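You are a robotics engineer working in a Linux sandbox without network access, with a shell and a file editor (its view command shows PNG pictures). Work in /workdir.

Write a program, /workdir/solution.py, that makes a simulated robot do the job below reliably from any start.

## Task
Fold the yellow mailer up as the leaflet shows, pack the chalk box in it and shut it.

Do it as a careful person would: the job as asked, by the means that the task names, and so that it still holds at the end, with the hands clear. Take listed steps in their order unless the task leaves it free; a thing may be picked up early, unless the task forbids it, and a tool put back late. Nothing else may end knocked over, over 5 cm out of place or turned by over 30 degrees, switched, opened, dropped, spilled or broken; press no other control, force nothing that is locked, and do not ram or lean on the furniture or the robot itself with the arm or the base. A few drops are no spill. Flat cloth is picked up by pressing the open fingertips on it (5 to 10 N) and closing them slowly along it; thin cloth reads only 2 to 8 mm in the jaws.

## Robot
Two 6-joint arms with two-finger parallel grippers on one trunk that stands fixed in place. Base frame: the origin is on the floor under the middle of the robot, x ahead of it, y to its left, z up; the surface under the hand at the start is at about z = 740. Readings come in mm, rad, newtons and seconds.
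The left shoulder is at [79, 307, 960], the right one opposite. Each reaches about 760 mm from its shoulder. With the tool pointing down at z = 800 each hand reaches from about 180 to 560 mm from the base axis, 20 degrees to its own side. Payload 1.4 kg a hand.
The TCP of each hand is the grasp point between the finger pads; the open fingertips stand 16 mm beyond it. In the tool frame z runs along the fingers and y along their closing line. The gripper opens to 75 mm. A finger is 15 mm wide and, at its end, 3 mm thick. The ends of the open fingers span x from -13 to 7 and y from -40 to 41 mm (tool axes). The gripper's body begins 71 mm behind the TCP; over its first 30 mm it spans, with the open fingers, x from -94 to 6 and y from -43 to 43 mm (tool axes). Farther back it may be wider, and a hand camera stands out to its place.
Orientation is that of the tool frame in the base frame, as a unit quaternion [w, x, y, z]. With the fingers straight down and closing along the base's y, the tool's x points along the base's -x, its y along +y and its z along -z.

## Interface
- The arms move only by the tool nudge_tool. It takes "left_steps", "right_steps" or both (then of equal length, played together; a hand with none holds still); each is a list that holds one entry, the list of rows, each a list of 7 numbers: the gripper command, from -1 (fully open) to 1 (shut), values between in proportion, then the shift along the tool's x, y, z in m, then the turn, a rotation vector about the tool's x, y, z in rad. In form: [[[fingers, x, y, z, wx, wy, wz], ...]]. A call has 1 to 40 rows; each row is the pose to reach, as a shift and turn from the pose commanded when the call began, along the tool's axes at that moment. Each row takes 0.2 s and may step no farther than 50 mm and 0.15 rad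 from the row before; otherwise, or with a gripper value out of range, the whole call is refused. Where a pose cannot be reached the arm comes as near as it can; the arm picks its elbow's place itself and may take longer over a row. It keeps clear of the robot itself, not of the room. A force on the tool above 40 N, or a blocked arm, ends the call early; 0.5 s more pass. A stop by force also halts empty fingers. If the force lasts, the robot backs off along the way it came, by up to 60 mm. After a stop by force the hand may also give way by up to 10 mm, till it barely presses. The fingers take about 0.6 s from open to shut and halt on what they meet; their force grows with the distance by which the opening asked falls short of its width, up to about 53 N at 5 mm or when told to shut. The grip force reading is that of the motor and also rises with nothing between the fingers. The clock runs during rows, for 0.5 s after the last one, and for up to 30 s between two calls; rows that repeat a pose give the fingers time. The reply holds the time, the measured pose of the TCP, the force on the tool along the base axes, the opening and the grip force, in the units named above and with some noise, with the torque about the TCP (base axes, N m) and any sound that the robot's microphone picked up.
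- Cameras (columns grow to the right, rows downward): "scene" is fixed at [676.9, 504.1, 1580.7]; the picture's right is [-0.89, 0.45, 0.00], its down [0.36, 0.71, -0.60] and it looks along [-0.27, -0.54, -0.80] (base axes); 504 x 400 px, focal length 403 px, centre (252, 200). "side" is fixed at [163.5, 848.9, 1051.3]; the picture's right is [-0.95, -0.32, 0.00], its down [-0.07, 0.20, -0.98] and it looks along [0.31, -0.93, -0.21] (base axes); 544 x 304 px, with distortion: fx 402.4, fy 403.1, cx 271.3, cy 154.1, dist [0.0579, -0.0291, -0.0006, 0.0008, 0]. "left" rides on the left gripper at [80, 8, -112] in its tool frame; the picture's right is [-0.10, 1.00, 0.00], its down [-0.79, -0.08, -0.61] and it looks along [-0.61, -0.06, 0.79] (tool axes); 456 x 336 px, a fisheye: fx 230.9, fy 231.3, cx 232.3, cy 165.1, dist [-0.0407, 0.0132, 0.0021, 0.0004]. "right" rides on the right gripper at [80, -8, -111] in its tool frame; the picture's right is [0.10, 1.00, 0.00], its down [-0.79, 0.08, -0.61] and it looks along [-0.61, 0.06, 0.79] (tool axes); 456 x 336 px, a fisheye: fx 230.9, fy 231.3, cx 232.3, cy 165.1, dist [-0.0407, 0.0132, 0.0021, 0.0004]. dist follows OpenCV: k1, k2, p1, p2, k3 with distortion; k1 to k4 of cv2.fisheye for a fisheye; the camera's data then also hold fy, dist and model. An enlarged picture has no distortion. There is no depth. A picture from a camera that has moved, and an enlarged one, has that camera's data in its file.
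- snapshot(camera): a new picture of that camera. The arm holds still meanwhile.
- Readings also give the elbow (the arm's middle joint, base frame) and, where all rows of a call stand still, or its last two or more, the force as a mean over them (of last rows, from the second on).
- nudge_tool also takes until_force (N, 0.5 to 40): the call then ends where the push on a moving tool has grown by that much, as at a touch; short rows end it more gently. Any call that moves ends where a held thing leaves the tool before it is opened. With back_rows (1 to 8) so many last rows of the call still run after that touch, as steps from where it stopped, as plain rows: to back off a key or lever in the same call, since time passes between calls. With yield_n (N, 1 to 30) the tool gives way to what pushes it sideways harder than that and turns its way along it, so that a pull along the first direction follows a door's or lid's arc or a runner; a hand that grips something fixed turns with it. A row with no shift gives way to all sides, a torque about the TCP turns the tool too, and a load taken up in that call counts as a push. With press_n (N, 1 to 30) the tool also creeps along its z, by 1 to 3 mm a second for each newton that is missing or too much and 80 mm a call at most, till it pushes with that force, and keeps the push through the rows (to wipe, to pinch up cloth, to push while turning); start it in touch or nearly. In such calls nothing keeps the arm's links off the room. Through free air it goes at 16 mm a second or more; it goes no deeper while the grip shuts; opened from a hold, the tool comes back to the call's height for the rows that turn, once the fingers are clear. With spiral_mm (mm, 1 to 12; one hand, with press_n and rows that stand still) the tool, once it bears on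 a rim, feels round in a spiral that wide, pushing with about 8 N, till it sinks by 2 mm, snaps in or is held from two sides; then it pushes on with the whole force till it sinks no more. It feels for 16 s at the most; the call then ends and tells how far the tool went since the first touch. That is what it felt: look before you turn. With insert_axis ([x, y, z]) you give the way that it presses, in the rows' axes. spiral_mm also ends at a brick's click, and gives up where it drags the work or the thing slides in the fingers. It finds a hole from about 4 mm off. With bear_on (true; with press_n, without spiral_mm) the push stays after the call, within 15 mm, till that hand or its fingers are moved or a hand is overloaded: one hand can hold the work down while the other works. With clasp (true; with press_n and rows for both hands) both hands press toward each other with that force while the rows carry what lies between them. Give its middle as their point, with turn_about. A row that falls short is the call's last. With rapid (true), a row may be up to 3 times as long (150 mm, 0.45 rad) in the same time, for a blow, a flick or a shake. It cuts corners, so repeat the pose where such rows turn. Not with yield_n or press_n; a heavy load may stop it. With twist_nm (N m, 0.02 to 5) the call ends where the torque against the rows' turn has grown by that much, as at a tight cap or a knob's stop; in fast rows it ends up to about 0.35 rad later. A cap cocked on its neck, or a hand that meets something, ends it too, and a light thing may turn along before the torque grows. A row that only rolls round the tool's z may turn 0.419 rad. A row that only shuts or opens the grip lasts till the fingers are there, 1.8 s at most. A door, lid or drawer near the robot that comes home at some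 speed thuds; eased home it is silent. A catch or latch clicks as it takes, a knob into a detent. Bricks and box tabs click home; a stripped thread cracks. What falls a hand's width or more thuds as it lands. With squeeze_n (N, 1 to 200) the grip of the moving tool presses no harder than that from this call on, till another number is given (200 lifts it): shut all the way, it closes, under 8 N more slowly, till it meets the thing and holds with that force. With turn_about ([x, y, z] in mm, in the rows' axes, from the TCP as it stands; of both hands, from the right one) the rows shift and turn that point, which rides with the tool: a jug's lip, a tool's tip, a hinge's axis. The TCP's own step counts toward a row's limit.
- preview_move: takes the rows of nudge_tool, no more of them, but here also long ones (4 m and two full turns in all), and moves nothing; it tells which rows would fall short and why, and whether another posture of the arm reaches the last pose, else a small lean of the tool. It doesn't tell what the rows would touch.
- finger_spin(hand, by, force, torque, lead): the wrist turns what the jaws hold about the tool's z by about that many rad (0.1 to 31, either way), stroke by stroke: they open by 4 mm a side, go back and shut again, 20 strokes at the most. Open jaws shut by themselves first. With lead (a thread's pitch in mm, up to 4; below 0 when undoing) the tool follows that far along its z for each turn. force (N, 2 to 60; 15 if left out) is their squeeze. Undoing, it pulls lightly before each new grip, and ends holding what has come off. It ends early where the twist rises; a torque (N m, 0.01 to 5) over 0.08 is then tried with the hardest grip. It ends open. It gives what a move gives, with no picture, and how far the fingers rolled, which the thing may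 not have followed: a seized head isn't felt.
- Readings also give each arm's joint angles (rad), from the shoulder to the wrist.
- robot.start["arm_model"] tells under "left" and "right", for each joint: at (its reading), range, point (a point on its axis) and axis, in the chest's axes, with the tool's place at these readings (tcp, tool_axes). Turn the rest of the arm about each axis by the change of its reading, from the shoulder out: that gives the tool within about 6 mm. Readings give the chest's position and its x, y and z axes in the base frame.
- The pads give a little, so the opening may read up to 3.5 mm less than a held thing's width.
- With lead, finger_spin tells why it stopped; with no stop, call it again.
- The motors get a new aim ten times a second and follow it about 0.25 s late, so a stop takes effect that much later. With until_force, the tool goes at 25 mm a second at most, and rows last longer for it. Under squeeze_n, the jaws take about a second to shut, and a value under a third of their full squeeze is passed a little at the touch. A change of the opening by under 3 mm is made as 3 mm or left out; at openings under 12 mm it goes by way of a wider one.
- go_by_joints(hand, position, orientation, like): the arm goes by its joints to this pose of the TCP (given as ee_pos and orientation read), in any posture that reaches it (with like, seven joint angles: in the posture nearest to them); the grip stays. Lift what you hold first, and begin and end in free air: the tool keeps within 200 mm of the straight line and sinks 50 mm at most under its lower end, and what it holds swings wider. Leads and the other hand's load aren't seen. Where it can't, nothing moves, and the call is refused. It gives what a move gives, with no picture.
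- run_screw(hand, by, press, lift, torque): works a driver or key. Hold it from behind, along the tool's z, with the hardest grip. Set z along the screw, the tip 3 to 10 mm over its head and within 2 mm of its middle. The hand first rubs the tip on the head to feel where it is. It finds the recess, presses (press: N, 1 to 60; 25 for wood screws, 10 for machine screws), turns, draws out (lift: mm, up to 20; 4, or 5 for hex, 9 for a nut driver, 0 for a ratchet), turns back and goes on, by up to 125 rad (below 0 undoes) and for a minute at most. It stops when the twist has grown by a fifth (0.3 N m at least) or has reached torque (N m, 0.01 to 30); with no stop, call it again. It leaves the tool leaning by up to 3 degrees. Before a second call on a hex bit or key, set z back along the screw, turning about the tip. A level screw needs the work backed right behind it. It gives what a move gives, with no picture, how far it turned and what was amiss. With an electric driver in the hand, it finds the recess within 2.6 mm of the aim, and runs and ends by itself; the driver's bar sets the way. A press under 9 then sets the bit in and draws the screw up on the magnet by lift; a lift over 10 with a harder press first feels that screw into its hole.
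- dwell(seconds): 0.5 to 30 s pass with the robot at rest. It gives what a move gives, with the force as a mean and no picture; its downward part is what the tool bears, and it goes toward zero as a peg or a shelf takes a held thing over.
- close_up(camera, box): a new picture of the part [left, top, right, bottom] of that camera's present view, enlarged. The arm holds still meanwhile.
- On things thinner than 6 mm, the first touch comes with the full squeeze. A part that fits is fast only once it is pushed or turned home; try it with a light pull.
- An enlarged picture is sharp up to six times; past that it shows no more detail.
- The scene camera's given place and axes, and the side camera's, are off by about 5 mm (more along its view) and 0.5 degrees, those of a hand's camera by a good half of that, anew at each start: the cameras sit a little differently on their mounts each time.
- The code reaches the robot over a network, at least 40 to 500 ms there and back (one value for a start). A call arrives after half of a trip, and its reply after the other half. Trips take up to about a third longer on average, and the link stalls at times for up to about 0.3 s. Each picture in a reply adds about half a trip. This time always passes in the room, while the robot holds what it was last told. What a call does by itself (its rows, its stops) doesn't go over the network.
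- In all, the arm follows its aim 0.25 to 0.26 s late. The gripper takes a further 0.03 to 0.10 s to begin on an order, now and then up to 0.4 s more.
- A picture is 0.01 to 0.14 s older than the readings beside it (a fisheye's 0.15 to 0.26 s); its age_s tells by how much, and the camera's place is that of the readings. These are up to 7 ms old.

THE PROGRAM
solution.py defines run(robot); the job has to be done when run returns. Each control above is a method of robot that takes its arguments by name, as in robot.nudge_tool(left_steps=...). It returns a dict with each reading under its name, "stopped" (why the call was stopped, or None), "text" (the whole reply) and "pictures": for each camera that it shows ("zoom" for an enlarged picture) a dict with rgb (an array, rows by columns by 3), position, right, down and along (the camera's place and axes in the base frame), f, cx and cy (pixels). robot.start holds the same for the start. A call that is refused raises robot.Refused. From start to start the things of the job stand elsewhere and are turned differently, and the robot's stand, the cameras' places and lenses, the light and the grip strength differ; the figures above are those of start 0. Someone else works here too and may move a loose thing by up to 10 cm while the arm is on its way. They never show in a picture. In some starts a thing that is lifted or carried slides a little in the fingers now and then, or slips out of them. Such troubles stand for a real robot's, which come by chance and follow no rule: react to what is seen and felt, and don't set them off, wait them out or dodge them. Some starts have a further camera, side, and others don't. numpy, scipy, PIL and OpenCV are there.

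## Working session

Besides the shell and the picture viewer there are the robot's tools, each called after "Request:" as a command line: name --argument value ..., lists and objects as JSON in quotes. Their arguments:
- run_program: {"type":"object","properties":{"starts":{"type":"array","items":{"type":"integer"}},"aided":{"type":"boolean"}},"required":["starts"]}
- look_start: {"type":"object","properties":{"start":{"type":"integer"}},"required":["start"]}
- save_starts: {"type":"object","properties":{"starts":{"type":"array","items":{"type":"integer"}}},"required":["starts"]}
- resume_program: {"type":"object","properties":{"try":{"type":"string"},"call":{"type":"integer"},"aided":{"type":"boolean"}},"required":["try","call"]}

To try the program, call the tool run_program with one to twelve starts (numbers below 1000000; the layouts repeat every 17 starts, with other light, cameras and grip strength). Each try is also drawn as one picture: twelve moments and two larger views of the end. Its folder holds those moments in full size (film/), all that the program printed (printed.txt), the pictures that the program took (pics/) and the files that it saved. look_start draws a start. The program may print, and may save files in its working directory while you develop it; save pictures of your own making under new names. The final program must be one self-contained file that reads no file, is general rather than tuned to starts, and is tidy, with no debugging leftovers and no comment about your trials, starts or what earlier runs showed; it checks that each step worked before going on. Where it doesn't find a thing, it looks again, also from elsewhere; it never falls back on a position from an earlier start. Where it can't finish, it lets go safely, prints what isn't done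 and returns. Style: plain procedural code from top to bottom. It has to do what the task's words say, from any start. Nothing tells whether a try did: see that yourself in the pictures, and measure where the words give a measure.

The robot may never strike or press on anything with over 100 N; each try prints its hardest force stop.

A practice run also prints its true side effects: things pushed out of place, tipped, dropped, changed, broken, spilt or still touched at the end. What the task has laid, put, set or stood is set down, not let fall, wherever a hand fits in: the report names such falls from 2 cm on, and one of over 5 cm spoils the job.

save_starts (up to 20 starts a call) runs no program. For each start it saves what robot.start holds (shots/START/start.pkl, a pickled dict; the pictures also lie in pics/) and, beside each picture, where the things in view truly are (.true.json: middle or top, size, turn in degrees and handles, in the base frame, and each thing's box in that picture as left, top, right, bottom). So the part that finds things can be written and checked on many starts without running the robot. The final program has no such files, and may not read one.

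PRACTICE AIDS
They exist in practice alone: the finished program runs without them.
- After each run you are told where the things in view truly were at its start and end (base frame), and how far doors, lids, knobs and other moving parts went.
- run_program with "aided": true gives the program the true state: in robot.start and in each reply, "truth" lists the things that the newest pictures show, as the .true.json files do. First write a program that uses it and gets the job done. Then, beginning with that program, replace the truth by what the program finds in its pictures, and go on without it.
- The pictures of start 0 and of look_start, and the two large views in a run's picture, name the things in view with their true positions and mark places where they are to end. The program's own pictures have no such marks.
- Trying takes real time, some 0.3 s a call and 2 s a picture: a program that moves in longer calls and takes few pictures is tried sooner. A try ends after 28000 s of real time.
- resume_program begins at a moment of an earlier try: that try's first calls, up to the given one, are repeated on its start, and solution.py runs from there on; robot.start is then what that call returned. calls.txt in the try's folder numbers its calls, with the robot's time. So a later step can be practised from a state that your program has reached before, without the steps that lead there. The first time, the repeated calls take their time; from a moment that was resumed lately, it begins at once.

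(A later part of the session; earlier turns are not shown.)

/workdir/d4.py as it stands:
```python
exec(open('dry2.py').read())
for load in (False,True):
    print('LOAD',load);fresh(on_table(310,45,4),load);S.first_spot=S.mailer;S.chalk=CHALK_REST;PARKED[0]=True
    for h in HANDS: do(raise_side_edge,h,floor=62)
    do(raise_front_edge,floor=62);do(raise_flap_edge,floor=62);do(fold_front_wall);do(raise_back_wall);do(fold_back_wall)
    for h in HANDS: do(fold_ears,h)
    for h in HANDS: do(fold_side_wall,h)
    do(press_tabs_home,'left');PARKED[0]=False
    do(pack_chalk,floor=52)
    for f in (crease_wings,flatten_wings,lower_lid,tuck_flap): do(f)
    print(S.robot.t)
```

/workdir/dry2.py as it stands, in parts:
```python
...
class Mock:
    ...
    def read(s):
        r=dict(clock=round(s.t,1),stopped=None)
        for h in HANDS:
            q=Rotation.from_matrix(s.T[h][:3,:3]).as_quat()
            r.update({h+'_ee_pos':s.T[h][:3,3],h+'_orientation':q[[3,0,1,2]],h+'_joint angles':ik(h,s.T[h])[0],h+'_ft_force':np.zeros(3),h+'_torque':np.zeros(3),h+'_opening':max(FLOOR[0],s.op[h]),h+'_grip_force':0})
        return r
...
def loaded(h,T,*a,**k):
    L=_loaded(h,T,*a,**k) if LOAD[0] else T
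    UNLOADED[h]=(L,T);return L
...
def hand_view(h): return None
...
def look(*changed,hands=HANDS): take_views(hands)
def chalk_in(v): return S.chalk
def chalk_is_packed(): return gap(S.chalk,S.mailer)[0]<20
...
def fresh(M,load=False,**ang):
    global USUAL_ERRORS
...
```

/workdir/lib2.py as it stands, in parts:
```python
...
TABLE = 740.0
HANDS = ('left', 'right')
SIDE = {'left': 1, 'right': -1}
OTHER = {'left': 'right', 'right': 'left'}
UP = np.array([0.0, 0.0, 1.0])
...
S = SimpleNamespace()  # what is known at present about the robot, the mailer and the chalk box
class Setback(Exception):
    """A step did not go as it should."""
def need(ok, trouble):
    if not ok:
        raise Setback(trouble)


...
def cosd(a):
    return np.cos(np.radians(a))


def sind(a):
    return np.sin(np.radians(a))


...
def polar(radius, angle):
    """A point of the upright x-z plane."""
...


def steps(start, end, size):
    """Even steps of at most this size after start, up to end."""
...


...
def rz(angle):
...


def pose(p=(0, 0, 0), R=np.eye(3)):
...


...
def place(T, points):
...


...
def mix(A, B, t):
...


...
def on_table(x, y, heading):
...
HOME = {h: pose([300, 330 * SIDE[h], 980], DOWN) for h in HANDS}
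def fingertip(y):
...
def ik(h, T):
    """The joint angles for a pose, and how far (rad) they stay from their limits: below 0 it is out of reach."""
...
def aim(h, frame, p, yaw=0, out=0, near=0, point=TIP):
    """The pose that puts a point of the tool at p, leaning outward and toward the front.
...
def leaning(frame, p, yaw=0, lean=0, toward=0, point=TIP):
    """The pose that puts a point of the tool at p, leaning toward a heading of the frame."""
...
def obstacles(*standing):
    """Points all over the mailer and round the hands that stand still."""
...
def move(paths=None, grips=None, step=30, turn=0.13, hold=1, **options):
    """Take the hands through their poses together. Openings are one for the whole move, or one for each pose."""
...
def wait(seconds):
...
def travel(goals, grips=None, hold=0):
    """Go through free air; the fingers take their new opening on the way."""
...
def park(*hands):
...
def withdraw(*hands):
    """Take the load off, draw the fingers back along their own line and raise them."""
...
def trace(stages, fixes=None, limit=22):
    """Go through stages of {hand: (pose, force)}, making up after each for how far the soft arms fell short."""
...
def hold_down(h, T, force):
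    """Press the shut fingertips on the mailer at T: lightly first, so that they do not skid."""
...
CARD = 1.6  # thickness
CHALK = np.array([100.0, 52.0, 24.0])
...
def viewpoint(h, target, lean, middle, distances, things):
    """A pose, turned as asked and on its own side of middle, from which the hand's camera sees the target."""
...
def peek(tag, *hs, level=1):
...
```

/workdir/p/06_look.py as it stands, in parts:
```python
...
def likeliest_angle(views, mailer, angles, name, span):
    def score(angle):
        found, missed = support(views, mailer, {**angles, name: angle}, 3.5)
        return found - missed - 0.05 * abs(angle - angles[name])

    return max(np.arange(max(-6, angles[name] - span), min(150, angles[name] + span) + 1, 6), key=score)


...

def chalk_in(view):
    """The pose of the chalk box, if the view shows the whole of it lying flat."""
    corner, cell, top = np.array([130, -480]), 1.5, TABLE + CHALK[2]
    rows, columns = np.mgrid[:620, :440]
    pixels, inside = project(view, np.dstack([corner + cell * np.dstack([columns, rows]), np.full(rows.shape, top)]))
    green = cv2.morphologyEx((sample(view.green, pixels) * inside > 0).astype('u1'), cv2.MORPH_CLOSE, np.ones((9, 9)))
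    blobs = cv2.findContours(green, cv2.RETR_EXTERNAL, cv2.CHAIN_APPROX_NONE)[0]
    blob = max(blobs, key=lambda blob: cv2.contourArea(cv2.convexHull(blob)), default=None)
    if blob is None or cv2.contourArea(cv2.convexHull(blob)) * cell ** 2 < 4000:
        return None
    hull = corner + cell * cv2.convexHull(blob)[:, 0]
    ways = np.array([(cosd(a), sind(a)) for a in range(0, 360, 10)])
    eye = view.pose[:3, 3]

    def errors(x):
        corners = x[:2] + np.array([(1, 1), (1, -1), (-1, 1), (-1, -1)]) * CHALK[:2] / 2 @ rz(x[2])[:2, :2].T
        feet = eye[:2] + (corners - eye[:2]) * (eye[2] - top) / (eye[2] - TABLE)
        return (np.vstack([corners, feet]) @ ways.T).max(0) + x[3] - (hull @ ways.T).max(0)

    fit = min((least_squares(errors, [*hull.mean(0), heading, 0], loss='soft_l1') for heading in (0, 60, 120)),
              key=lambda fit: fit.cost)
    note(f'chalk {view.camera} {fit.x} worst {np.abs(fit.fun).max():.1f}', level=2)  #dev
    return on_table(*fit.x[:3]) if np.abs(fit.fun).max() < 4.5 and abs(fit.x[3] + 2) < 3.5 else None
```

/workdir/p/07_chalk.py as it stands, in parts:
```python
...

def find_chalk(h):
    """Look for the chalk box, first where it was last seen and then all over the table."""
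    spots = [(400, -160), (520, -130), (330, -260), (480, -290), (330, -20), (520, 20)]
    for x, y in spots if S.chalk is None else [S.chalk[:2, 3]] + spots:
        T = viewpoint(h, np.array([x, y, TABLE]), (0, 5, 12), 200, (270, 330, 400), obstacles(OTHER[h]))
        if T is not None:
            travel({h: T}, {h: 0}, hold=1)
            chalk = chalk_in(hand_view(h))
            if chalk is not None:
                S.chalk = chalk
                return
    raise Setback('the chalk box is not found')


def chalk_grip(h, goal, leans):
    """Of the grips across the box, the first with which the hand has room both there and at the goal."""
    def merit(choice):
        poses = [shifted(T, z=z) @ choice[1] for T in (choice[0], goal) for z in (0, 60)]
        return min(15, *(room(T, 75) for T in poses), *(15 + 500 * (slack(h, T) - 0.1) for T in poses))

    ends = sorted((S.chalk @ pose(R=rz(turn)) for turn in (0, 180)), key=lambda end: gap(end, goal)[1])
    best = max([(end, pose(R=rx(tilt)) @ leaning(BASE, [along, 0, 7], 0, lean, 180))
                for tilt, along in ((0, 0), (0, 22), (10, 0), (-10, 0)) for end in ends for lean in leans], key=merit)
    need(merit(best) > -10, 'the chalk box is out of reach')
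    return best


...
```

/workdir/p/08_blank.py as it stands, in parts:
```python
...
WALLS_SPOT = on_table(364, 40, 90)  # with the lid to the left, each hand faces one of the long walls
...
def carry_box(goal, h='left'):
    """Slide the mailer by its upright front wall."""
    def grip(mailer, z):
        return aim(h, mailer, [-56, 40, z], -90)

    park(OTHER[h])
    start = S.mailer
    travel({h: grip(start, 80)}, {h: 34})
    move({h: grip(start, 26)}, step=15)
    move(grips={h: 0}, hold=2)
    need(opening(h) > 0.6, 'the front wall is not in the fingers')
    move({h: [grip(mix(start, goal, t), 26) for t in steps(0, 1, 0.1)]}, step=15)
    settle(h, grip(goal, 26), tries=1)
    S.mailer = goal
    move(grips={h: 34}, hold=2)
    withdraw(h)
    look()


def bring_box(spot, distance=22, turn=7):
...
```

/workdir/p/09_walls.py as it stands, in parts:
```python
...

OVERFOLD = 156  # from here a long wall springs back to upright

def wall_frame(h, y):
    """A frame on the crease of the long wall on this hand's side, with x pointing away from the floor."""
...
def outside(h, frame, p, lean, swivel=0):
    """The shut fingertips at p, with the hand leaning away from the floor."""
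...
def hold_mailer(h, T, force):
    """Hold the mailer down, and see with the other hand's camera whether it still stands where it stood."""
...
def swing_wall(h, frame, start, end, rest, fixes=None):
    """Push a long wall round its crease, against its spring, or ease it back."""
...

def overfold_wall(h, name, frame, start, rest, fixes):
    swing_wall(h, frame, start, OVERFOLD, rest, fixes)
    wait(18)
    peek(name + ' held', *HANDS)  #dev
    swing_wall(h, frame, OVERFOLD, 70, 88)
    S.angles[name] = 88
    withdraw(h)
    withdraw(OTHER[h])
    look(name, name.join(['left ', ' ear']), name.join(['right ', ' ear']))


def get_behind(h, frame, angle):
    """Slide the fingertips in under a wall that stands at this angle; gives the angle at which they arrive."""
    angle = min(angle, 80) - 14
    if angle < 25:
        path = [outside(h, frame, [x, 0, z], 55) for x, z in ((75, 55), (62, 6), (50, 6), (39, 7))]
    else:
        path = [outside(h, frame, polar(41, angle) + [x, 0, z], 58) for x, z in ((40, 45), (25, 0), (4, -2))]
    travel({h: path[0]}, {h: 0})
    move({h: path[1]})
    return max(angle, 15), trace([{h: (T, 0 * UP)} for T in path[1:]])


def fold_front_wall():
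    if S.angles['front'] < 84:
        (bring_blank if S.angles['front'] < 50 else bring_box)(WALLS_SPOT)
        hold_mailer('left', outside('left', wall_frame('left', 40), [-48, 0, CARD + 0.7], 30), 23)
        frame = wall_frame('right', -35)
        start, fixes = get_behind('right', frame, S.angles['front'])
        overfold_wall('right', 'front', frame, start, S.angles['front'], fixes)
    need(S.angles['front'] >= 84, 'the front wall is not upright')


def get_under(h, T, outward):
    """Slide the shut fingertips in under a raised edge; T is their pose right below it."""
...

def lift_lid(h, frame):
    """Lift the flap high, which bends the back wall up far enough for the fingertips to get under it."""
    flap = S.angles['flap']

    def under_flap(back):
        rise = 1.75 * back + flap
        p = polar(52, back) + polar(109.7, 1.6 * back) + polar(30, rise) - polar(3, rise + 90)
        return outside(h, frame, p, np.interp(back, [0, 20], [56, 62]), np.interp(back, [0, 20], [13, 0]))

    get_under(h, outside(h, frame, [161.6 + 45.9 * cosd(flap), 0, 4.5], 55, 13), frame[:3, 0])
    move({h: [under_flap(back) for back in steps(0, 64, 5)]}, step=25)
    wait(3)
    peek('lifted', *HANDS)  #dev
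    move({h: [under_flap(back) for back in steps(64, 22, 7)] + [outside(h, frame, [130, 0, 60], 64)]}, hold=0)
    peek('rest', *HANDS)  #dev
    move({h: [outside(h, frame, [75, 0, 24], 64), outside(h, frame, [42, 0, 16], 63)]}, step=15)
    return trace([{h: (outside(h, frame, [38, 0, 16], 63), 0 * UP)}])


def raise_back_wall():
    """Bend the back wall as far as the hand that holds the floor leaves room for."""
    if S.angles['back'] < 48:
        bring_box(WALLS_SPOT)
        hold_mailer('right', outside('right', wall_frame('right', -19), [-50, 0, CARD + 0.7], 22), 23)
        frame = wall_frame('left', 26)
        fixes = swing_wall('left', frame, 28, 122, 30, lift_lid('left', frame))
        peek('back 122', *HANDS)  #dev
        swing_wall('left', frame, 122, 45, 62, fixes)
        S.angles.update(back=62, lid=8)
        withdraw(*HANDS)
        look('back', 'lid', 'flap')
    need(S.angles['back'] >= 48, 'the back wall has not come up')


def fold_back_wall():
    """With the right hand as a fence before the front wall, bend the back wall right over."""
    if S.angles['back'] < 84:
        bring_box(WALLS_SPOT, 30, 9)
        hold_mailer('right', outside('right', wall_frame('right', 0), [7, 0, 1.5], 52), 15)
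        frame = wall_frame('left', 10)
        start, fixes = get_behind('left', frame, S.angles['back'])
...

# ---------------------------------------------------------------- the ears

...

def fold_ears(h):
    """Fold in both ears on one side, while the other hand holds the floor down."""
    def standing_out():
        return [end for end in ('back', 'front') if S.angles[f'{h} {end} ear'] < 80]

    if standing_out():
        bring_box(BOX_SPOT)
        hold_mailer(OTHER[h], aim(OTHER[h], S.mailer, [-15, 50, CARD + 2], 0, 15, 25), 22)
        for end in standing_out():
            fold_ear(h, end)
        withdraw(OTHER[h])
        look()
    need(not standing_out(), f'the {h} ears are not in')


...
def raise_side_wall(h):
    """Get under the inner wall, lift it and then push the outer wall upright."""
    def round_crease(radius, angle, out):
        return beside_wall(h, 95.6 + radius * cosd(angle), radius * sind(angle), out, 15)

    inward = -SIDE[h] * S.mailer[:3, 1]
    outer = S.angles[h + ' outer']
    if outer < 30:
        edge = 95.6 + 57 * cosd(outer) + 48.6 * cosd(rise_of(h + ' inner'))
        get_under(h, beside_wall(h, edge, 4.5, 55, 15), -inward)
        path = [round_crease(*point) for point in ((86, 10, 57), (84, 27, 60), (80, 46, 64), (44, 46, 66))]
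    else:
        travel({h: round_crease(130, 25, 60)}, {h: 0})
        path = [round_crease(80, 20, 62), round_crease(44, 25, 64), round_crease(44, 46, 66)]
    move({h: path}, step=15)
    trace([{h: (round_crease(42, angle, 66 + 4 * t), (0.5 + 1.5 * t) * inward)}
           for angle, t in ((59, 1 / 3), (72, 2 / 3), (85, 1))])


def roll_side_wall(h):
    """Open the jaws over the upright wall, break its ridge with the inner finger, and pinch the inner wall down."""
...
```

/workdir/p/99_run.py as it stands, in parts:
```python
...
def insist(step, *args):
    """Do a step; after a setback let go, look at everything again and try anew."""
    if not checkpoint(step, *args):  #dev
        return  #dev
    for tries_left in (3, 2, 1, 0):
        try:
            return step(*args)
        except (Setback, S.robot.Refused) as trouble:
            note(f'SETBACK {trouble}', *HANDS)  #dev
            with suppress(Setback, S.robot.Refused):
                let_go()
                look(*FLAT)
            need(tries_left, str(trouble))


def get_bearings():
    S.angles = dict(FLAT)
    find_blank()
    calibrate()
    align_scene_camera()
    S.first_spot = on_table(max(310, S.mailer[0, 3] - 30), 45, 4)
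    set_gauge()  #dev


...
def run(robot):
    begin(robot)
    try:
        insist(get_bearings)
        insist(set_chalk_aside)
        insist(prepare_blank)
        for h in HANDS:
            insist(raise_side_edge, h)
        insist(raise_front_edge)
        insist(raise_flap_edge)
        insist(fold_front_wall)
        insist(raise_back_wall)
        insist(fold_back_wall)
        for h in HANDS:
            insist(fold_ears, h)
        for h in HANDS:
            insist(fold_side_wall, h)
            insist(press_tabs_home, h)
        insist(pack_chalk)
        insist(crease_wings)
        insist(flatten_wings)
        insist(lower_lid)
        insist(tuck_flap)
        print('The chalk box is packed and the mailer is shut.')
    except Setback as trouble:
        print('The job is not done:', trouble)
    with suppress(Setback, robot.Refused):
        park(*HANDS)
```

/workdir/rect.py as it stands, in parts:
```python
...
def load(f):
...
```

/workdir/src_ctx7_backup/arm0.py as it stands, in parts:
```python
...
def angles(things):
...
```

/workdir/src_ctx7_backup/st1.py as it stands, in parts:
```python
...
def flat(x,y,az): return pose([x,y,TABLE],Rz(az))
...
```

```bash
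cd /workdir && cat > c1.py <<'E'
exec(open('dry2.py').read())
import json
from PIL import Image
fresh(on_table(310,45,4))
ims=[]
for n in ('035','037','040','042','045','047'):
    j=json.load(open(f'runs/060_start15/pics/{n}_right.json'));rgb=np.array(Image.open(f'runs/060_start15/pics/{n}_right.png').convert('RGB'));ims.append(rgb)
    if n=='035': print(j.keys())
Image.fromarray(np.vstack([np.hstack(ims[:3]),np.hstack(ims[3:])])).save('v.png')
for x in (310,330,350,372,400):
  o=[]
  for y in (23,45,67):
    M=on_table(x,y,4)
    for h in HANDS:
        hinge=M@pose([15,152.6*SIDE[h],0],rz(-90*SIDE[h]));T=leaning(hinge,[10,0,CARD],90*SIDE[h],42,0,fingertip(-SIDE[h]*30))
        L=loaded(h,T,hinge[:3,:3]@[7,0,-22]);LOAD[0]=True;L=loaded(h,T,hinge[:3,:3]@[7,0,-22],place(T,fingertip(-SIDE[h]*30)),hinge[:3,1]*.0018*42)
        o.append(f'{h[0]}{y}:{ik(h,L)[1]:.2f}')
  print(x,*o)
E
python3 c1.py
```

```text
dict_keys(['position', 'right', 'down', 'along', 'f', 'cx', 'cy', 'fy', 'dist', 'model', 'age_s'])
310 l23:0.80 r23:0.68 l45:0.85 r45:0.61 l67:0.90 r67:0.53
330 l23:0.76 r23:0.63 l45:0.81 r45:0.55 l67:0.86 r67:0.46
350 l23:0.71 r23:0.57 l45:0.76 r45:0.49 l67:0.81 r67:0.38
372 l23:0.65 r23:0.50 l45:0.70 r45:0.39 l67:0.76 r67:0.23
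400 l23:0.55 r23:0.36 l45:0.62 r45:-1.01 l67:0.68 r67:-1.12
```

View /workdir/v.png

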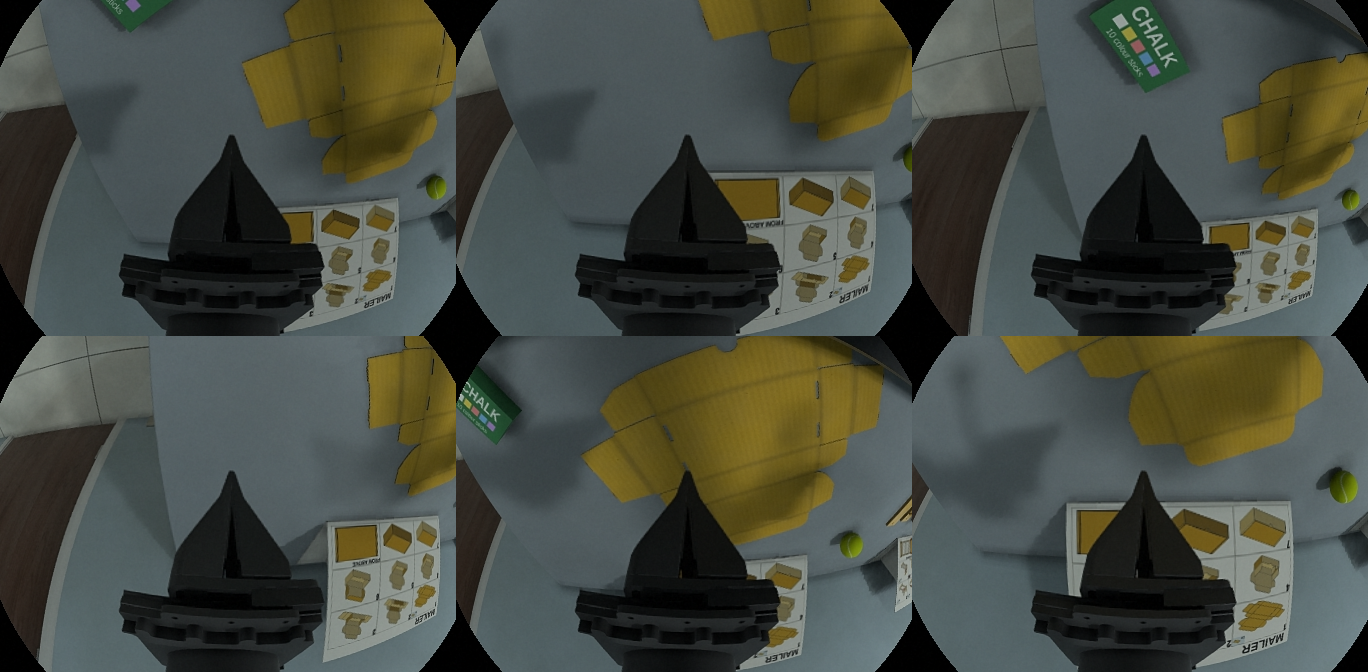

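```bash
cd /workdir && cat src/st5.py | cut -c1-340; tail -8 runs/058_start0/solution.py | cut -c1-250;  cut -c1-190 runs/058_start0/log.txt | tail -24
```

```text
def say(t,*hs): snap('scene');rep(t,*(hs or HANDS))
def chalk():
    t=[t for t in S['things'] if t['name']=='chalk box'][0];return flat(*t['centre'][:2],(t['yaw']+180)%180)
def pack_chalk(h='right'):
    C=chalk();M=S['M'];G=lambda F,z:tool(F,[0,0,z],0,15,180);B=M@pose([3,0,CARD],Rz(90));P=lambda z:G(B@pose([0,0,z])@about([0,26,0],Rx(-9)),7)
    B=B@pose([0,0,0]);P=lambda z:G(B@pose([0,max(0,z-50)*.3,z])@about([0,26,0],Rx(-9)),7)
    move(**{h:[G(C,130),G(C,45)]},grip={h:75},squeeze_n=200);o=settle(h,G(C,45),n=1);move(**{h:o@G(C,7)},step=12)
    move(grip={h:0},squeeze_n=20);rep('grip',h)
    move(**{h:[G(C,90),pose(M[:3,:3]@[0,-210,0])@P(85),P(85),P(62)]},carrying=True);o=settle(h,P(62),n=1)
    move(**{h:[o@P(50),o@P(-1)]},step=12);say('set',h);move(grip={h:60},squeeze_n=200,hold=2);move(**{h:[o@P(50),P(130)]},hold=0)
def frames(**ang): return panel_frames(S['M'],{'back':S['ang']['back wall'],'lid':S['ang']['lid'],**ang})
def mirrored(h,F,T): flip=np.diag([1,SIDE[h],1,1.]);return F@flip@T@flip
def wing_grip(h,a,back=0,lean=68):
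    R=np.array([[-sind(lean),cosd(lean),0],[0,0,-1],[-cosd(lean),-sind(lean),0]]).T
    return mirrored(h,frames(**{h+' wing':a})[h+' wing'],pose([170,110,.8],R)@pose([0,0,-16-back]))
def crease_wings(goal=116):
    move(**{h:[aloft(h,wing_grip(h,0,90),200),wing_grip(h,0,60),wing_grip(h,0)] for h in HANDS},grip={h:40 for h in HANDS},squeeze_n=200)
    move(grip={h:0 for h in HANDS},hold=2);say('pinch');now={h:0 for h in HANDS}
    for goals,pause in (((goal,20),4),((50,20),0),((50,goal),4),((62,62),0)):
        T=steps(0,1,8/max(abs(g-now[h]) for h,g in zip(HANDS,goals)))
        move(**{h:[wing_grip(h,now[h]+t*(g-now[h])) for t in T] for h,g in zip(HANDS,goals)},step=10,turn=.149,hold=0);now=dict(zip(HANDS,goals))
        if pause: say('rolled');wait(pause)
    move(grip={h:30 for h in HANDS},hold=2);move(**{h:wing_grip(h,62,70) for h in HANDS},hold=0);look();rep('wings')
def over_wing(h,w,n,op,lean=76):
    R=np.array([[-sind(lean),cosd(lean),0],[0,0,-1],[-cosd(lean),-sind(lean),0]]).T
    return mirrored(h,frames()['lid'],pose([162,87.4+w,n-op/2],R)@pose([0,0,-16]))
def flatten_wings():
    both=lambda f:{h:f(h) for h in HANDS};M=S['M']
    L=lambda h,w,n,op,N:loaded(h,over_wing(h,w,n,op),M[:3,:3]@[0,-SIDE[h]*N,0],tf(over_wing(h,w,n,op),TIP))
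    move(**both(lambda h:[aloft(h,over_wing(h,90,28,44),160),over_wing(h,70,28,44)]),grip=both(lambda h:44),hold=0)
    move(**both(lambda h:over_wing(h,24,27,44)),step=15);say('near')
    move(**both(lambda h:[L(h,29*cosd(a)+2,29*sind(a),44,N) for a,N in ((75,.5),(90,2),(105,3),(120,3.5),(130,4))]),step=8);say('pushed')
    ops=[32,22,13];move(**both(lambda h:[L(h,w,op-5,op,N) for w,op,N in zip((-26,-29,-30),ops,(3,2,0))]),grip=both(lambda h:ops),step=4);say('closing')
    move(grip=both(lambda h:0),hold=2);say('flat')
    move(**both(lambda h:[over_wing(h,-28,24,34),over_wing(h,-10,36,46),over_wing(h,60,36,46)]),grip=both(lambda h:[34,46]),step=10,hold=0);look();rep('wings')
def flap_grip(h,a,back=0):
    R=np.array([[0,1,0],[0,0,-1],[-1,0,0]]).T@Ry(np.interp(a,[20,80],[-25,-25]))
    return mirrored(h,frames(flap=a,lid=S['ang']['lid']-np.interp(a,[30,80],[0,8]))['flap'],pose([238,0,.8],R)@pose([0,0,-16-back]))
def over_flap(h,s,n,op):
    R=np.array([[0,1,0],[0,0,-1],[-1,0,0]]).T@Ry(-42)
    return mirrored(h,frames()['lid'],pose([217.6+s,0,n-op/2],R)@pose([0,0,-16]))
def crease_flap(h,goal=98):
    a0=S['ang']['tuck flap'];park(OTHER[h])
    move(**{h:[aloft(h,flap_grip(h,a0,50),260),flap_grip(h,a0,45),flap_grip(h,a0)]},grip={h:40},squeeze_n=200);move(grip={h:0},hold=2);say('pinch',h)
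    L=lambda a:loaded(h,flap_grip(h,a),[0,0,-min(9,(a-a0)/4)],tf(frames()['flap'],[217.6,0,0]))
    move(**{h:[L(a) for a in steps(a0,goal,8)]},step=10,turn=.149);say('tilted',h);wait(3)
    move(**{h:[L(a) for a in steps(goal,65,8)]+[flap_grip(h,55)]},step=10,turn=.149,hold=0);move(grip={h:30},hold=2)
    move(**{h:[flap_grip(h,55,50),over_flap(h,65,30,44)]},grip={h:[30,44]},hold=0);look();rep('flap')
def flatten_flap(h):
    park(OTHER[h]);move(**{h:[aloft(h,over_flap(h,65,30,44),230),over_flap(h,65,30,44)]},grip={h:44},hold=0)
    move(**{h:over_flap(h,28,28,44)},step=15);down=np.array([0,0,-1.])
    L=lambda T,N:loaded(h,T,down*N,tf(T,TIP))
    move(**{h:[L(over_flap(h,33*cosd(a)+2,33*sind(a),44),N) for a,N in ((60,1),(75,2),(90,3),(105,4),(120,4.5),(132,5))]},step=8);say('pushed',h)
    ops=[30,20,12];move(**{h:[L(over_flap(h,s,op-5,op),N) for s,op,N in zip((-26,-29,-30),ops,(4,2,0))]},grip={h:ops},step=4);say('closing',h)
    move(grip={h:0},hold=2);say('flat',h);wait(12)
    move(**{h:[over_flap(h,-28,26,34),over_flap(h,-15,54,66),over_flap(h,45,54,66)]},grip={h:[34,66]},step=10,hold=0);look();rep('flap')
def lower_lid(h='right',goal=70):
    park(OTHER[h]);l0=S['ang']['lid'];M=S['M']
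    G=lambda l,up=0:aim(h,M,tf(inv(M)@frames(lid=l)['lid'],[217.6,0,-1])+[0,0,up],0,0,64,np.array([5.5,0,-6]))
    move(**{h:[aloft(h,G(l0,70),230),G(l0,60),G(l0,8)]},grip={h:0})
    move(**{h:[loaded(h,G(l),[0,0,-2],tf(G(l),TIP)) for l in steps(l0,goal,5)]},step=8);say('lowered',h);wait(6)
    move(**{h:[G(l) for l in steps(goal,30,8)]+[G(30,40)]},step=12,hold=0);move(**{h:aloft(h,pose([0,-80,0])@hand(h),190)},hold=0);look();rep('lid')
def trace2(stages,fix=None,limit=12,tag=None):
    fix=fix or {h:np.zeros(6) for h in stages[0]}
    for goals in stages:
        L={h:loaded(h,T,F,tf(T,TIP)) for h,(T,F) in goals.items()}
        move(**{h:pose(fix[h][:3])@about(tf(L[h],TIP),rotv(fix[h][3:]))@L[h] for h in L},step=9,turn=.12,hold=0)
        for h,(T,F) in goals.items():
            H=hand(h);e=np.r_[tf(T,TIP)-tf(H,TIP),logR(T[:3,:3]@H[:3,:3].T)];x=fix[h];x+=.7*e
            x[:3]*=min(1,limit/np.linalg.norm(x[:3]));x[3:]*=min(1,limit/200/np.linalg.norm(x[3:]))
            if tag: log('   ',h,'e',e[:3]@S['M'][:3,:3],'fix',x[:3]@S['M'][:3,:3])
        if tag: say(tag)
    return fix
def tuck_flap(h='right'):
    M=S['M'];o=OTHER[h];f0=S['ang']['tuck flap'];l0=S['ang']['lid'];back=M[:3,0]
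    G=lambda l,f,off=0:aim(h,M,tf(inv(M)@frames(lid=l,flap=f)['flap'],[243.6,8*SIDE[h],-off]),-90,16,max(0,l-59),finger(-26))
    side=pose(M[:3,:3]@[0,130*SIDE[o],0]);fence=lambda u,z=44:aim(o,M,[u,0,z],0,65,-4,np.array([5.5,0,16]))
    def both(l,f):
        F=frames(lid=l,flap=f)['flap'][:3,2]*.04*(f-f0)
        return {h:(G(l,f),F+[0,0,-1]),o:(fence(57),-back*(F@back))}
    move(**{o:[aloft(o,side@fence(60,60),130),side@fence(70,50),fence(70),fence(60)],h:[aloft(h,G(l0,f0,8),190),G(l0,f0,8)]},grip={o:0,h:52});say('ready')
    fix=trace2([both(*x) for x in ((l0+5,f0+1),(55,f0+7),(58,75),(58,88),(58,100),(58,110),(60,112),(66,110),(70,107),(75,103))],tag='tuck')
    A=lambda l,off=0,s=160:aim(h,M,tf(inv(M)@frames(lid=l)['lid'],[s,8*SIDE[h],-off]),-90,16,14,finger(36))
    move(**{h:loaded(h,A(77),[0,0,-3],tf(A(77),finger(36*SIDE[h]))),o:fence(58)},grip={h:72},step=6);say('free')
    for l,N in ((84,4),(92,6),(93,12)): move(**{h:loaded(h,A(l),[0,0,-N],tf(A(l),finger(36*SIDE[h])))},step=6);say(f'down {l}')
    wait(10)
    move(**{h:[A(93),A(93,90)],o:[fence(70),side@fence(70,50)]},step=10);say('off');wait(20);say('shut')
def shut_lid(h):
    park(OTHER[h]);l0=S['ang']['lid'];M=S['M']
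    G=lambda l,up=0:aim(h,M,tf(inv(M)@frames(lid=l)['lid'],[200,0,-1])+[0,0,up],0,0,15,np.array([5.5,0,16]))
    move(**{h:[G(l0,60),G(l0,8)]},grip={h:70})
    L=lambda l,N:loaded(h,G(l),[0,0,-N],tf(G(l),TIP))
    move(**{h:[L(l,4) for l in steps(l0,93,5)]},step=6);say('lid 93',h)
    move(**{h:L(93,12)},step=8);say('press',h);wait(10);move(**{h:[G(93),G(93,80)]},step=10);say('off',h);wait(20);say('shut',h)
    move(**{h:[L(l,4) for l in steps(l0,93,5)]},step=6);say('lid 93',h)
    move(**{h:L(93,12)},step=8);say('press',h);wait(10);move(**{h:[G(93),G(93,80)]},step=10);say('off',h);wait(20);say('shut',h)
def run(robot):
    begin(robot,CAL0);look()
    try: job()
    except StopIteration: pass
def job():
    tuck_flap()
    right e [-0.6 -1.6 -1.1] fix [7.  5.3 2.5]
    left e [-1.  -0.3  0.6] fix [-4.4 -0.5  0.8]
740.2 tuck | L[63.5 -0.1 43.3] p8 F[ 8 -1 -2] my0.0 op0.0 g41 | R[-23.2   9.6  85.4] p-0 F[3 3 1] my0.2 op51.6 g2 | flap=93
    right e [ 2.8  2.6 -0.1] fix [9.  7.2 2.4]
    left e [ 1.  -0.4 -2.7] fix [-3.7 -0.7 -1.2]
741.3 tuck | L[61.4  0.  46.6] p11 F[-1  0  1] my-0.0 op0.0 g41 | R[-22.2   5.4  83.1] p1 F[-7 -4  1] my0.0 op51.6 g2 | flap=106
    right e [-3.1 -1.2  1.6] fix [6.9 6.3 3.5]
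    left e [ 0.8  0.5 -1.1] fix [-3.2 -0.4 -2. ]
742.4 tuck | L[61.7 -0.9 45. ] p10 F[-4  0  2] my-0.0 op0.0 g41 | R[-16.5   9.1  78.1] p-1 F[1 1 1] my0.2 op51.6 g2 | l=62 flap=114 | M[0.8 2.6] -1 t0
    right e [-4.6 -3.1  0.3] fix [3.6 4.2 3.8]
    left e [-0.3  0.2 -0. ] fix [-3.4 -0.2 -2. ]
743.7 tuck | L[62.8 -0.6 43.8] p9 F[ 4 -1 -1] my-0.0 op0.0 g40 | R[-18.2  10.2  71.4] p-8 F[2 4 1] my0.1 op51.6 g1 | l=68 | M[0.8 2.6] -1 t0
    right e [-1.7 -1.5 -0. ] fix [2.4 3.1 3.8]
    left e [ 2.5  0.  -1.7] fix [-1.6 -0.2 -3.1]
745.1 tuck | L[60.  -0.4 45.5] p11 F[-8  0  4] my-0.0 op0.0 g41 | R[-23.6   8.2  66.3] p-12 F[0 2 0] my0.1 op51.6 g1 | l=71 flap=108 | M[0.  2.8] -1 t0
    right e [-1.9 -1.9 -1.4] fix [1.1 1.8 2.8]
    left e [-0.5 -0.2  0.3] fix [-2.  -0.3 -2.9]
746.4 tuck | L[63.  -0.1 43.5] p9 F[5 0 1] my-0.0 op0.0 g41 | R[-26.1   7.9  60.6] p-17 F[1 2 1] my0.1 op51.6 g1 | l=76 flap=105 | M[0.  2.8] -1 t0
748.9 free | L[65.5 -0.2 45.1] p9 F[ 2  0 -2] my-0.0 op0.0 g41 | R[-31.2   8.3  55. ] p-15 F[0 0 3] my-0.1 op71.6 g1 | flap=99 | M[-3.  3.] -1 t0
750.5 down 84 | L[65.1 -0.3 45.5] p9 F[0 0 1] my0.0 op0.0 g40 | R[-35.5   6.8  43.4] p-14 F[0 0 3] my-0.1 op71.6 g0 | l=91 flap=89 | M[-4.  2.] -1 t0
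752.4 down 92 | L[65.1 -0.3 45.3] p9 F[1 0 0] my-0.0 op0.0 g41 | R[-34.5   6.1  42.6] p-14 F[-1 -2  7] my-0.3 op71.8 g1 |  | M[-4.  2.] -1 t0
755.0 down 93 | L[65.  -0.3 45.3] p9 F[ 0  0 -1] my-0.0 op0.0 g41 | R[-34.7   7.4  43. ] p-14 F[-1  0 13] my-0.5 op71.8 g2 |  | M[-4.  2.] -1 t0
771.2 off | L[ 75.7 129.   52.3] p10 F[-1 -1  0] my0.0 op0.0 g41 | R[-38.9   8.9 127.1] p-14 F[-1  0 -2] my-0.0 op71.6 g0 |  | M[-4.  2.] -1 t0
792.0 shut | L[ 75.7 129.2  52. ] p10 F[ 0  0 -1] my0.0 op0.0 g41 | R[-38.8   9.4 127.8] p-14 F[1 0 0] my0.0 op71.6 g0 |  | M[-4.  2.] -1 t0
```

```bash
cd /workdir && python3 - <<'E'
import re
def sub(f,a,b):
    s=open(f).read();assert s.count(a)==1,(f,a,s.count(a));open(f,'w').write(s.replace(a,b))
# chalk: partial sightings
sub('p/06_look.py','''def chalk_in(view):
    """The pose of the chalk box, if the view shows the whole of it lying flat."""
    corner, cell, top = np.array([130, -480]), 1.5, TABLE + CHALK[2]
''','''def green_patch(view):
    """The outline of the largest green patch in a view, laid at the height of the chalk box's top."""
    corner, cell, top = np.array([130, -480]), 1.5, TABLE + CHALK[2]
''')
sub('p/06_look.py','''    blob = max(blobs, key=lambda blob: cv2.contourArea(cv2.convexHull(blob)), default=None)
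    if blob is None or cv2.contourArea(cv2.convexHull(blob)) * cell ** 2 < 4000:
        return None
    hull = corner + cell * cv2.convexHull(blob)[:, 0]
    ways = np.array([(cosd(a), sind(a)) for a in range(0, 360, 10)])
    eye = view.pose[:3, 3]
''','''    hull = max(map(cv2.convexHull, blobs), key=cv2.contourArea, default=None)
    return None if hull is None or cv2.contourArea(hull) * cell ** 2 < 600 else corner + cell * hull[:, 0]


def chalk_in(view):
    """The pose of the chalk box, if the view shows the whole of it lying flat."""
    hull, eye, top = green_patch(view), view.pose[:3, 3], TABLE + CHALK[2]
    ways = np.array([(cosd(a), sind(a)) for a in range(0, 360, 10)])
    if hull is None:
        return None
''')
s=open('p/07_chalk.py').read()
a=s.index('def find_chalk');b=s.index('def chalk_grip')
s=s[:a]+'''def find_chalk(h):
    """Look for the chalk box: where it was last seen, where something green shows, and all over the table."""
    spots = [(400, -160), (520, -130), (300, -260), (480, -290), (330, -20), (520, 20)]
    for spot in spots if S.chalk is None else [S.chalk[:2, 3]] + spots:
        for _ in range(2):
            T = viewpoint(h, np.r_[spot, TABLE], (0, 5, 12), 200, (270, 330, 400), obstacles(OTHER[h]))
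            travel({h: HOME[h] if T is None else T}, {h: 0}, hold=1)
            view = hand_view(h)
            patch, chalk = green_patch(view), chalk_in(view)
            if chalk is not None:
                S.chalk = chalk
                return
            if patch is None:
                break
            spot = (patch.min(0) + patch.max(0)) / 2
    raise Setback('the chalk box is not found')


'''+s[b:]
open('p/07_chalk.py','w').write(s)
sub('p/99_run.py',"on_table(max(310, S.mailer[0, 3] - 30), 45, 4)","on_table(np.clip(S.mailer[0, 3] - 30, 310, 345), 35, 4)")
sub('p/99_run.py',"        insist(raise_back_wall)\n","")
sub('p/99_run.py','''    for tries_left in (3, 2, 1, 0):
        try:''','''    for S.setbacks in range(4):
        try:''')
sub('p/99_run.py',"need(tries_left, str(trouble))","need(S.setbacks < 3, str(trouble))")
sub('p/08_blank.py','''    """Slide the mailer by its upright front wall."""''','''    """Turn the mailer by its upright front wall, and then slide it."""''')
sub('p/08_blank.py','''    start = S.mailer
    travel({h: grip(start, 80)}, {h: 34})''','''    start, turned = S.mailer, pose(S.mailer[:3, 3], goal[:3, :3])
    travel({h: grip(start, 80)}, {h: 34})''')
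sub('p/08_blank.py',"[grip(mix(start, goal, t), 26) for t in steps(0, 1, 0.1)]}","[grip(mix(start, turned, t), 26) for t in steps(0, 1, 0.12)] + [grip(goal, 26)]}")
s=open('p/09_walls.py').read()
a=s.index('def overfold_wall');b=s.index('def get_behind')
s=s[:a]+'''def overfold_wall(h, name, frame, start, rest, fixes=None):
    """Hold a wall folded right over, a little farther after each setback, and let it spring back."""
    end = OVERFOLD + 3 * S.setbacks
    swing_wall(h, frame, end - 1, end, rest, swing_wall(h, frame, start, end, rest, fixes))
    wait(16)
    peek(name + ' held', *HANDS)  #dev
    swing_wall(h, frame, end, 70, 88)
    S.angles.update({name: 88, f'left {name} ear': -10, f'right {name} ear': -10})
    withdraw(h)
    withdraw(OTHER[h])
    look(name, f'left {name} ear', f'right {name} ear')


'''+s[b:]
a=s.index('def lift_lid');b=s.index('# ---------------------------------------------------------------- the ears')
s=s[:a]+'''def lift_lid(h, frame):
    """Lift the flap high, which bends the back wall up far enough for the fingertips to get under it."""
    flap = S.angles['flap']

    def under_flap(back):
        rise = 1.75 * back + flap
        p = polar(52, back) + polar(109.7, 1.6 * back) + polar(30, rise) - polar(3, rise + 90)
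        return outside(h, frame, p, np.interp(back, [0, 20], [56, 62]), np.interp(back, [0, 20], [13, 0]))

    get_under(h, outside(h, frame, [161.6 + 45.9 * cosd(flap), 0, 4.5], 55, 13), frame[:3, 0])
    move({h: [under_flap(back) for back in steps(0, 64, 5)]}, step=25)
    wait(3)
    peek('lifted', *HANDS)  #dev
    move({h: [under_flap(back) for back in steps(64, 22, 7)]}, hold=0)


def raise_back_wall():
    """Bend the back wall as far as the hand on the floor leaves room for; the other hand stays behind it."""
    hold_mailer('right', outside('right', wall_frame('right', -19), [-50, 0, CARD + 0.7], 22), 23)
    frame = wall_frame('left', 26)
    way_in = [outside('left', frame, [x, 0, z], 64) for x, z in ((130, 60), (75, 24), (42, 16), (38, 16))]
    if S.angles['back'] < 30:
        lift_lid('left', frame)
    else:
        travel({'left': way_in[0]}, {'left': 0})
    move({'left': way_in[:-1]}, step=20)
    fixes = swing_wall('left', frame, 28, 122, 30, trace([{'left': (way_in[-1], 0 * UP)}]))
    peek('back 122', *HANDS)  #dev
    swing_wall('left', frame, 122, 50, 62)
    S.angles.update(back=56, lid=0)
    withdraw('right')


def fold_back_wall():
    """With the right hand as a fence before the front wall, bend the back wall right over."""
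    def fence():
        return outside('right', wall_frame('right', 20), [6, 0, 1.5], 52)

    if S.angles['back'] < UPRIGHT:
        bring_box(WALLS_SPOT, 26, 9)
        if S.angles['back'] < 70:
            raise_back_wall()
            hold_down('right', fence(), 15)
        else:
            hold_mailer('right', fence(), 15)
            get_behind('left', wall_frame('left', 20), S.angles['back'])
        peek('fenced', *HANDS)  #dev
        overfold_wall('left', 'back', wall_frame('left', 20) @ pose([-5, 0, 0]), 50, S.angles['back'])
    need(S.angles['back'] >= UPRIGHT, 'the back wall is not upright')


'''+s[b:]
s=s.replace("OVERFOLD = 156  # from here a long wall springs back to upright","OVERFOLD = 157  # from here a long wall springs back to upright\nUPRIGHT = 85")
s=s.replace("S.angles['front'] < 84","S.angles['front'] < UPRIGHT").replace("S.angles['front'] >= 84","S.angles['front'] >= UPRIGHT")
s=s.replace('''def fold_ears(h):
    """Fold in both ears on one side, while the other hand holds the floor down."""
''','''def hold_floor(h):
    hold_mailer(h, aim(h, S.mailer, [-15, 50, CARD + 2], 0, 15, 25), 22)


def fold_ears(h):
    """Fold in both ears on one side, while the other hand holds the floor down."""
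''').replace("        hold_mailer(OTHER[h], aim(OTHER[h], S.mailer, [-15, 50, CARD + 2], 0, 15, 25), 22)\n","        hold_floor(OTHER[h])\n")
s=s.replace('''        park(OTHER[h])
        S.clicks = 0
        raise_side_wall(h)
        roll_side_wall(h)
''','''        hold_floor(OTHER[h])
        S.clicks = 0
        raise_side_wall(h)
        roll_side_wall(h)
        withdraw(OTHER[h])
''')
s=s.replace('''    trace([{h: (round_crease(42, angle, 66 + 4 * t), (0.5 + 1.5 * t) * inward)}
           for angle, t in ((59, 1 / 3), (72, 2 / 3), (85, 1))])''','''    trace([{h: (round_crease(42, angle, 66 + 4 * t), (0.5 + 1.5 * t) * inward)}
           for angle, t in ((59, 1 / 3), (72, 2 / 3), (85, 1))])
    peek('raised', *HANDS)  #dev''')
open('p/09_walls.py','w').write(s)
sub('p/06_look.py',"    return max(np.arange(max(-6, angles[name] - span), min(150, angles[name] + span) + 1, 6), key=score)","    least = -48 if name.endswith('ear') else -6\n    return max(np.arange(max(least, angles[name] - span), min(150, angles[name] + span) + 1, 6), key=score)")
E
sed -i 's/do(raise_back_wall);//; s/on_table(310,45,4),load);/on_table(310,35,4),load);S.setbacks=0;/' d4.py; sed -i 's/^def chalk_in(v): return S.chalk/def chalk_in(v): return S.chalk\ndef green_patch(v): return None/' dry2.py; sh mk.sh; time python3 d4.py | cut -c1-330
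```

```text
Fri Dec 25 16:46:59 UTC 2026
LOAD False
raise_side_edge ('left',) 23s 13c  
raise_side_edge ('right',) 25s 14c  
raise_front_edge  50s 26c  
raise_flap_edge  26s 14c  
fold_front_wall  60s 33c arms=21@swing_wall:1227 1/1 L[-75, -43, -65] R[1, 43, -58] 
fold_back_wall  91s 52c l:ball=18@get_under:1268 [455 500] at[418. 480. 801.] tool[-115.   37. -135.] 
fold_ears ('left',) 92s 42c arms=44@fold_ear:1346 2/2 L[97, 0, -109] R[-7, 42, -84] 
fold_ears ('right',) 71s 34c r:chalk=11@fold_ear:1345 arms=43@fold_ear:1346 2/2 L[-2, -42, -84] R[97, -5, -109] 
fold_side_wall ('left',) 53s 29c arms=39@roll_side_wall:1417 3/3 L[-92, -71, -166] R[-89, 73, -166] 
fold_side_wall ('right',) 53s 29c arms=39@roll_side_wall:1417 3/3 L[-90, -72, -161] R[-93, 71, -163] 
press_tabs_home ('left',) 29s 10c  
pack_chalk  25s 11c  
crease_wings  33s 10c  
flatten_wings  20s 7c  
lower_lid  27s 6c r:card=12@lower_lid:1572 travel 14/14 flap tool[6, 0, -14] 
tuck_flap  51s 20c l:far=0@tuck_flap:1606 
729.8000000000008
LOAD True
raise_side_edge ('left',) 24s 13c  
raise_side_edge ('right',) 26s 14c  
raise_front_edge  55s 26c  
raise_flap_edge  27s 14c  
fold_front_wall  63s 33c  
fold_back_wall  96s 52c  
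fold_ears ('left',) 95s 42c  
fold_ears ('right',) 74s 34c  
fold_side_wall ('left',) 66s 29c  
fold_side_wall ('right',) 66s 29c  
press_tabs_home ('left',) 38s 10c  
pack_chalk  25s 11c  
crease_wings  33s 10c  
flatten_wings  21s 7c  
lower_lid  27s 6c  
tuck_flap  55s 20c arms=44@tuck_flap:1612 1/7 L[6, 0, 11] R[-6, -37, 16] 
791.0000000000002
real	2m43.826s
user	2m41.284s
sys	0m0.302s
```

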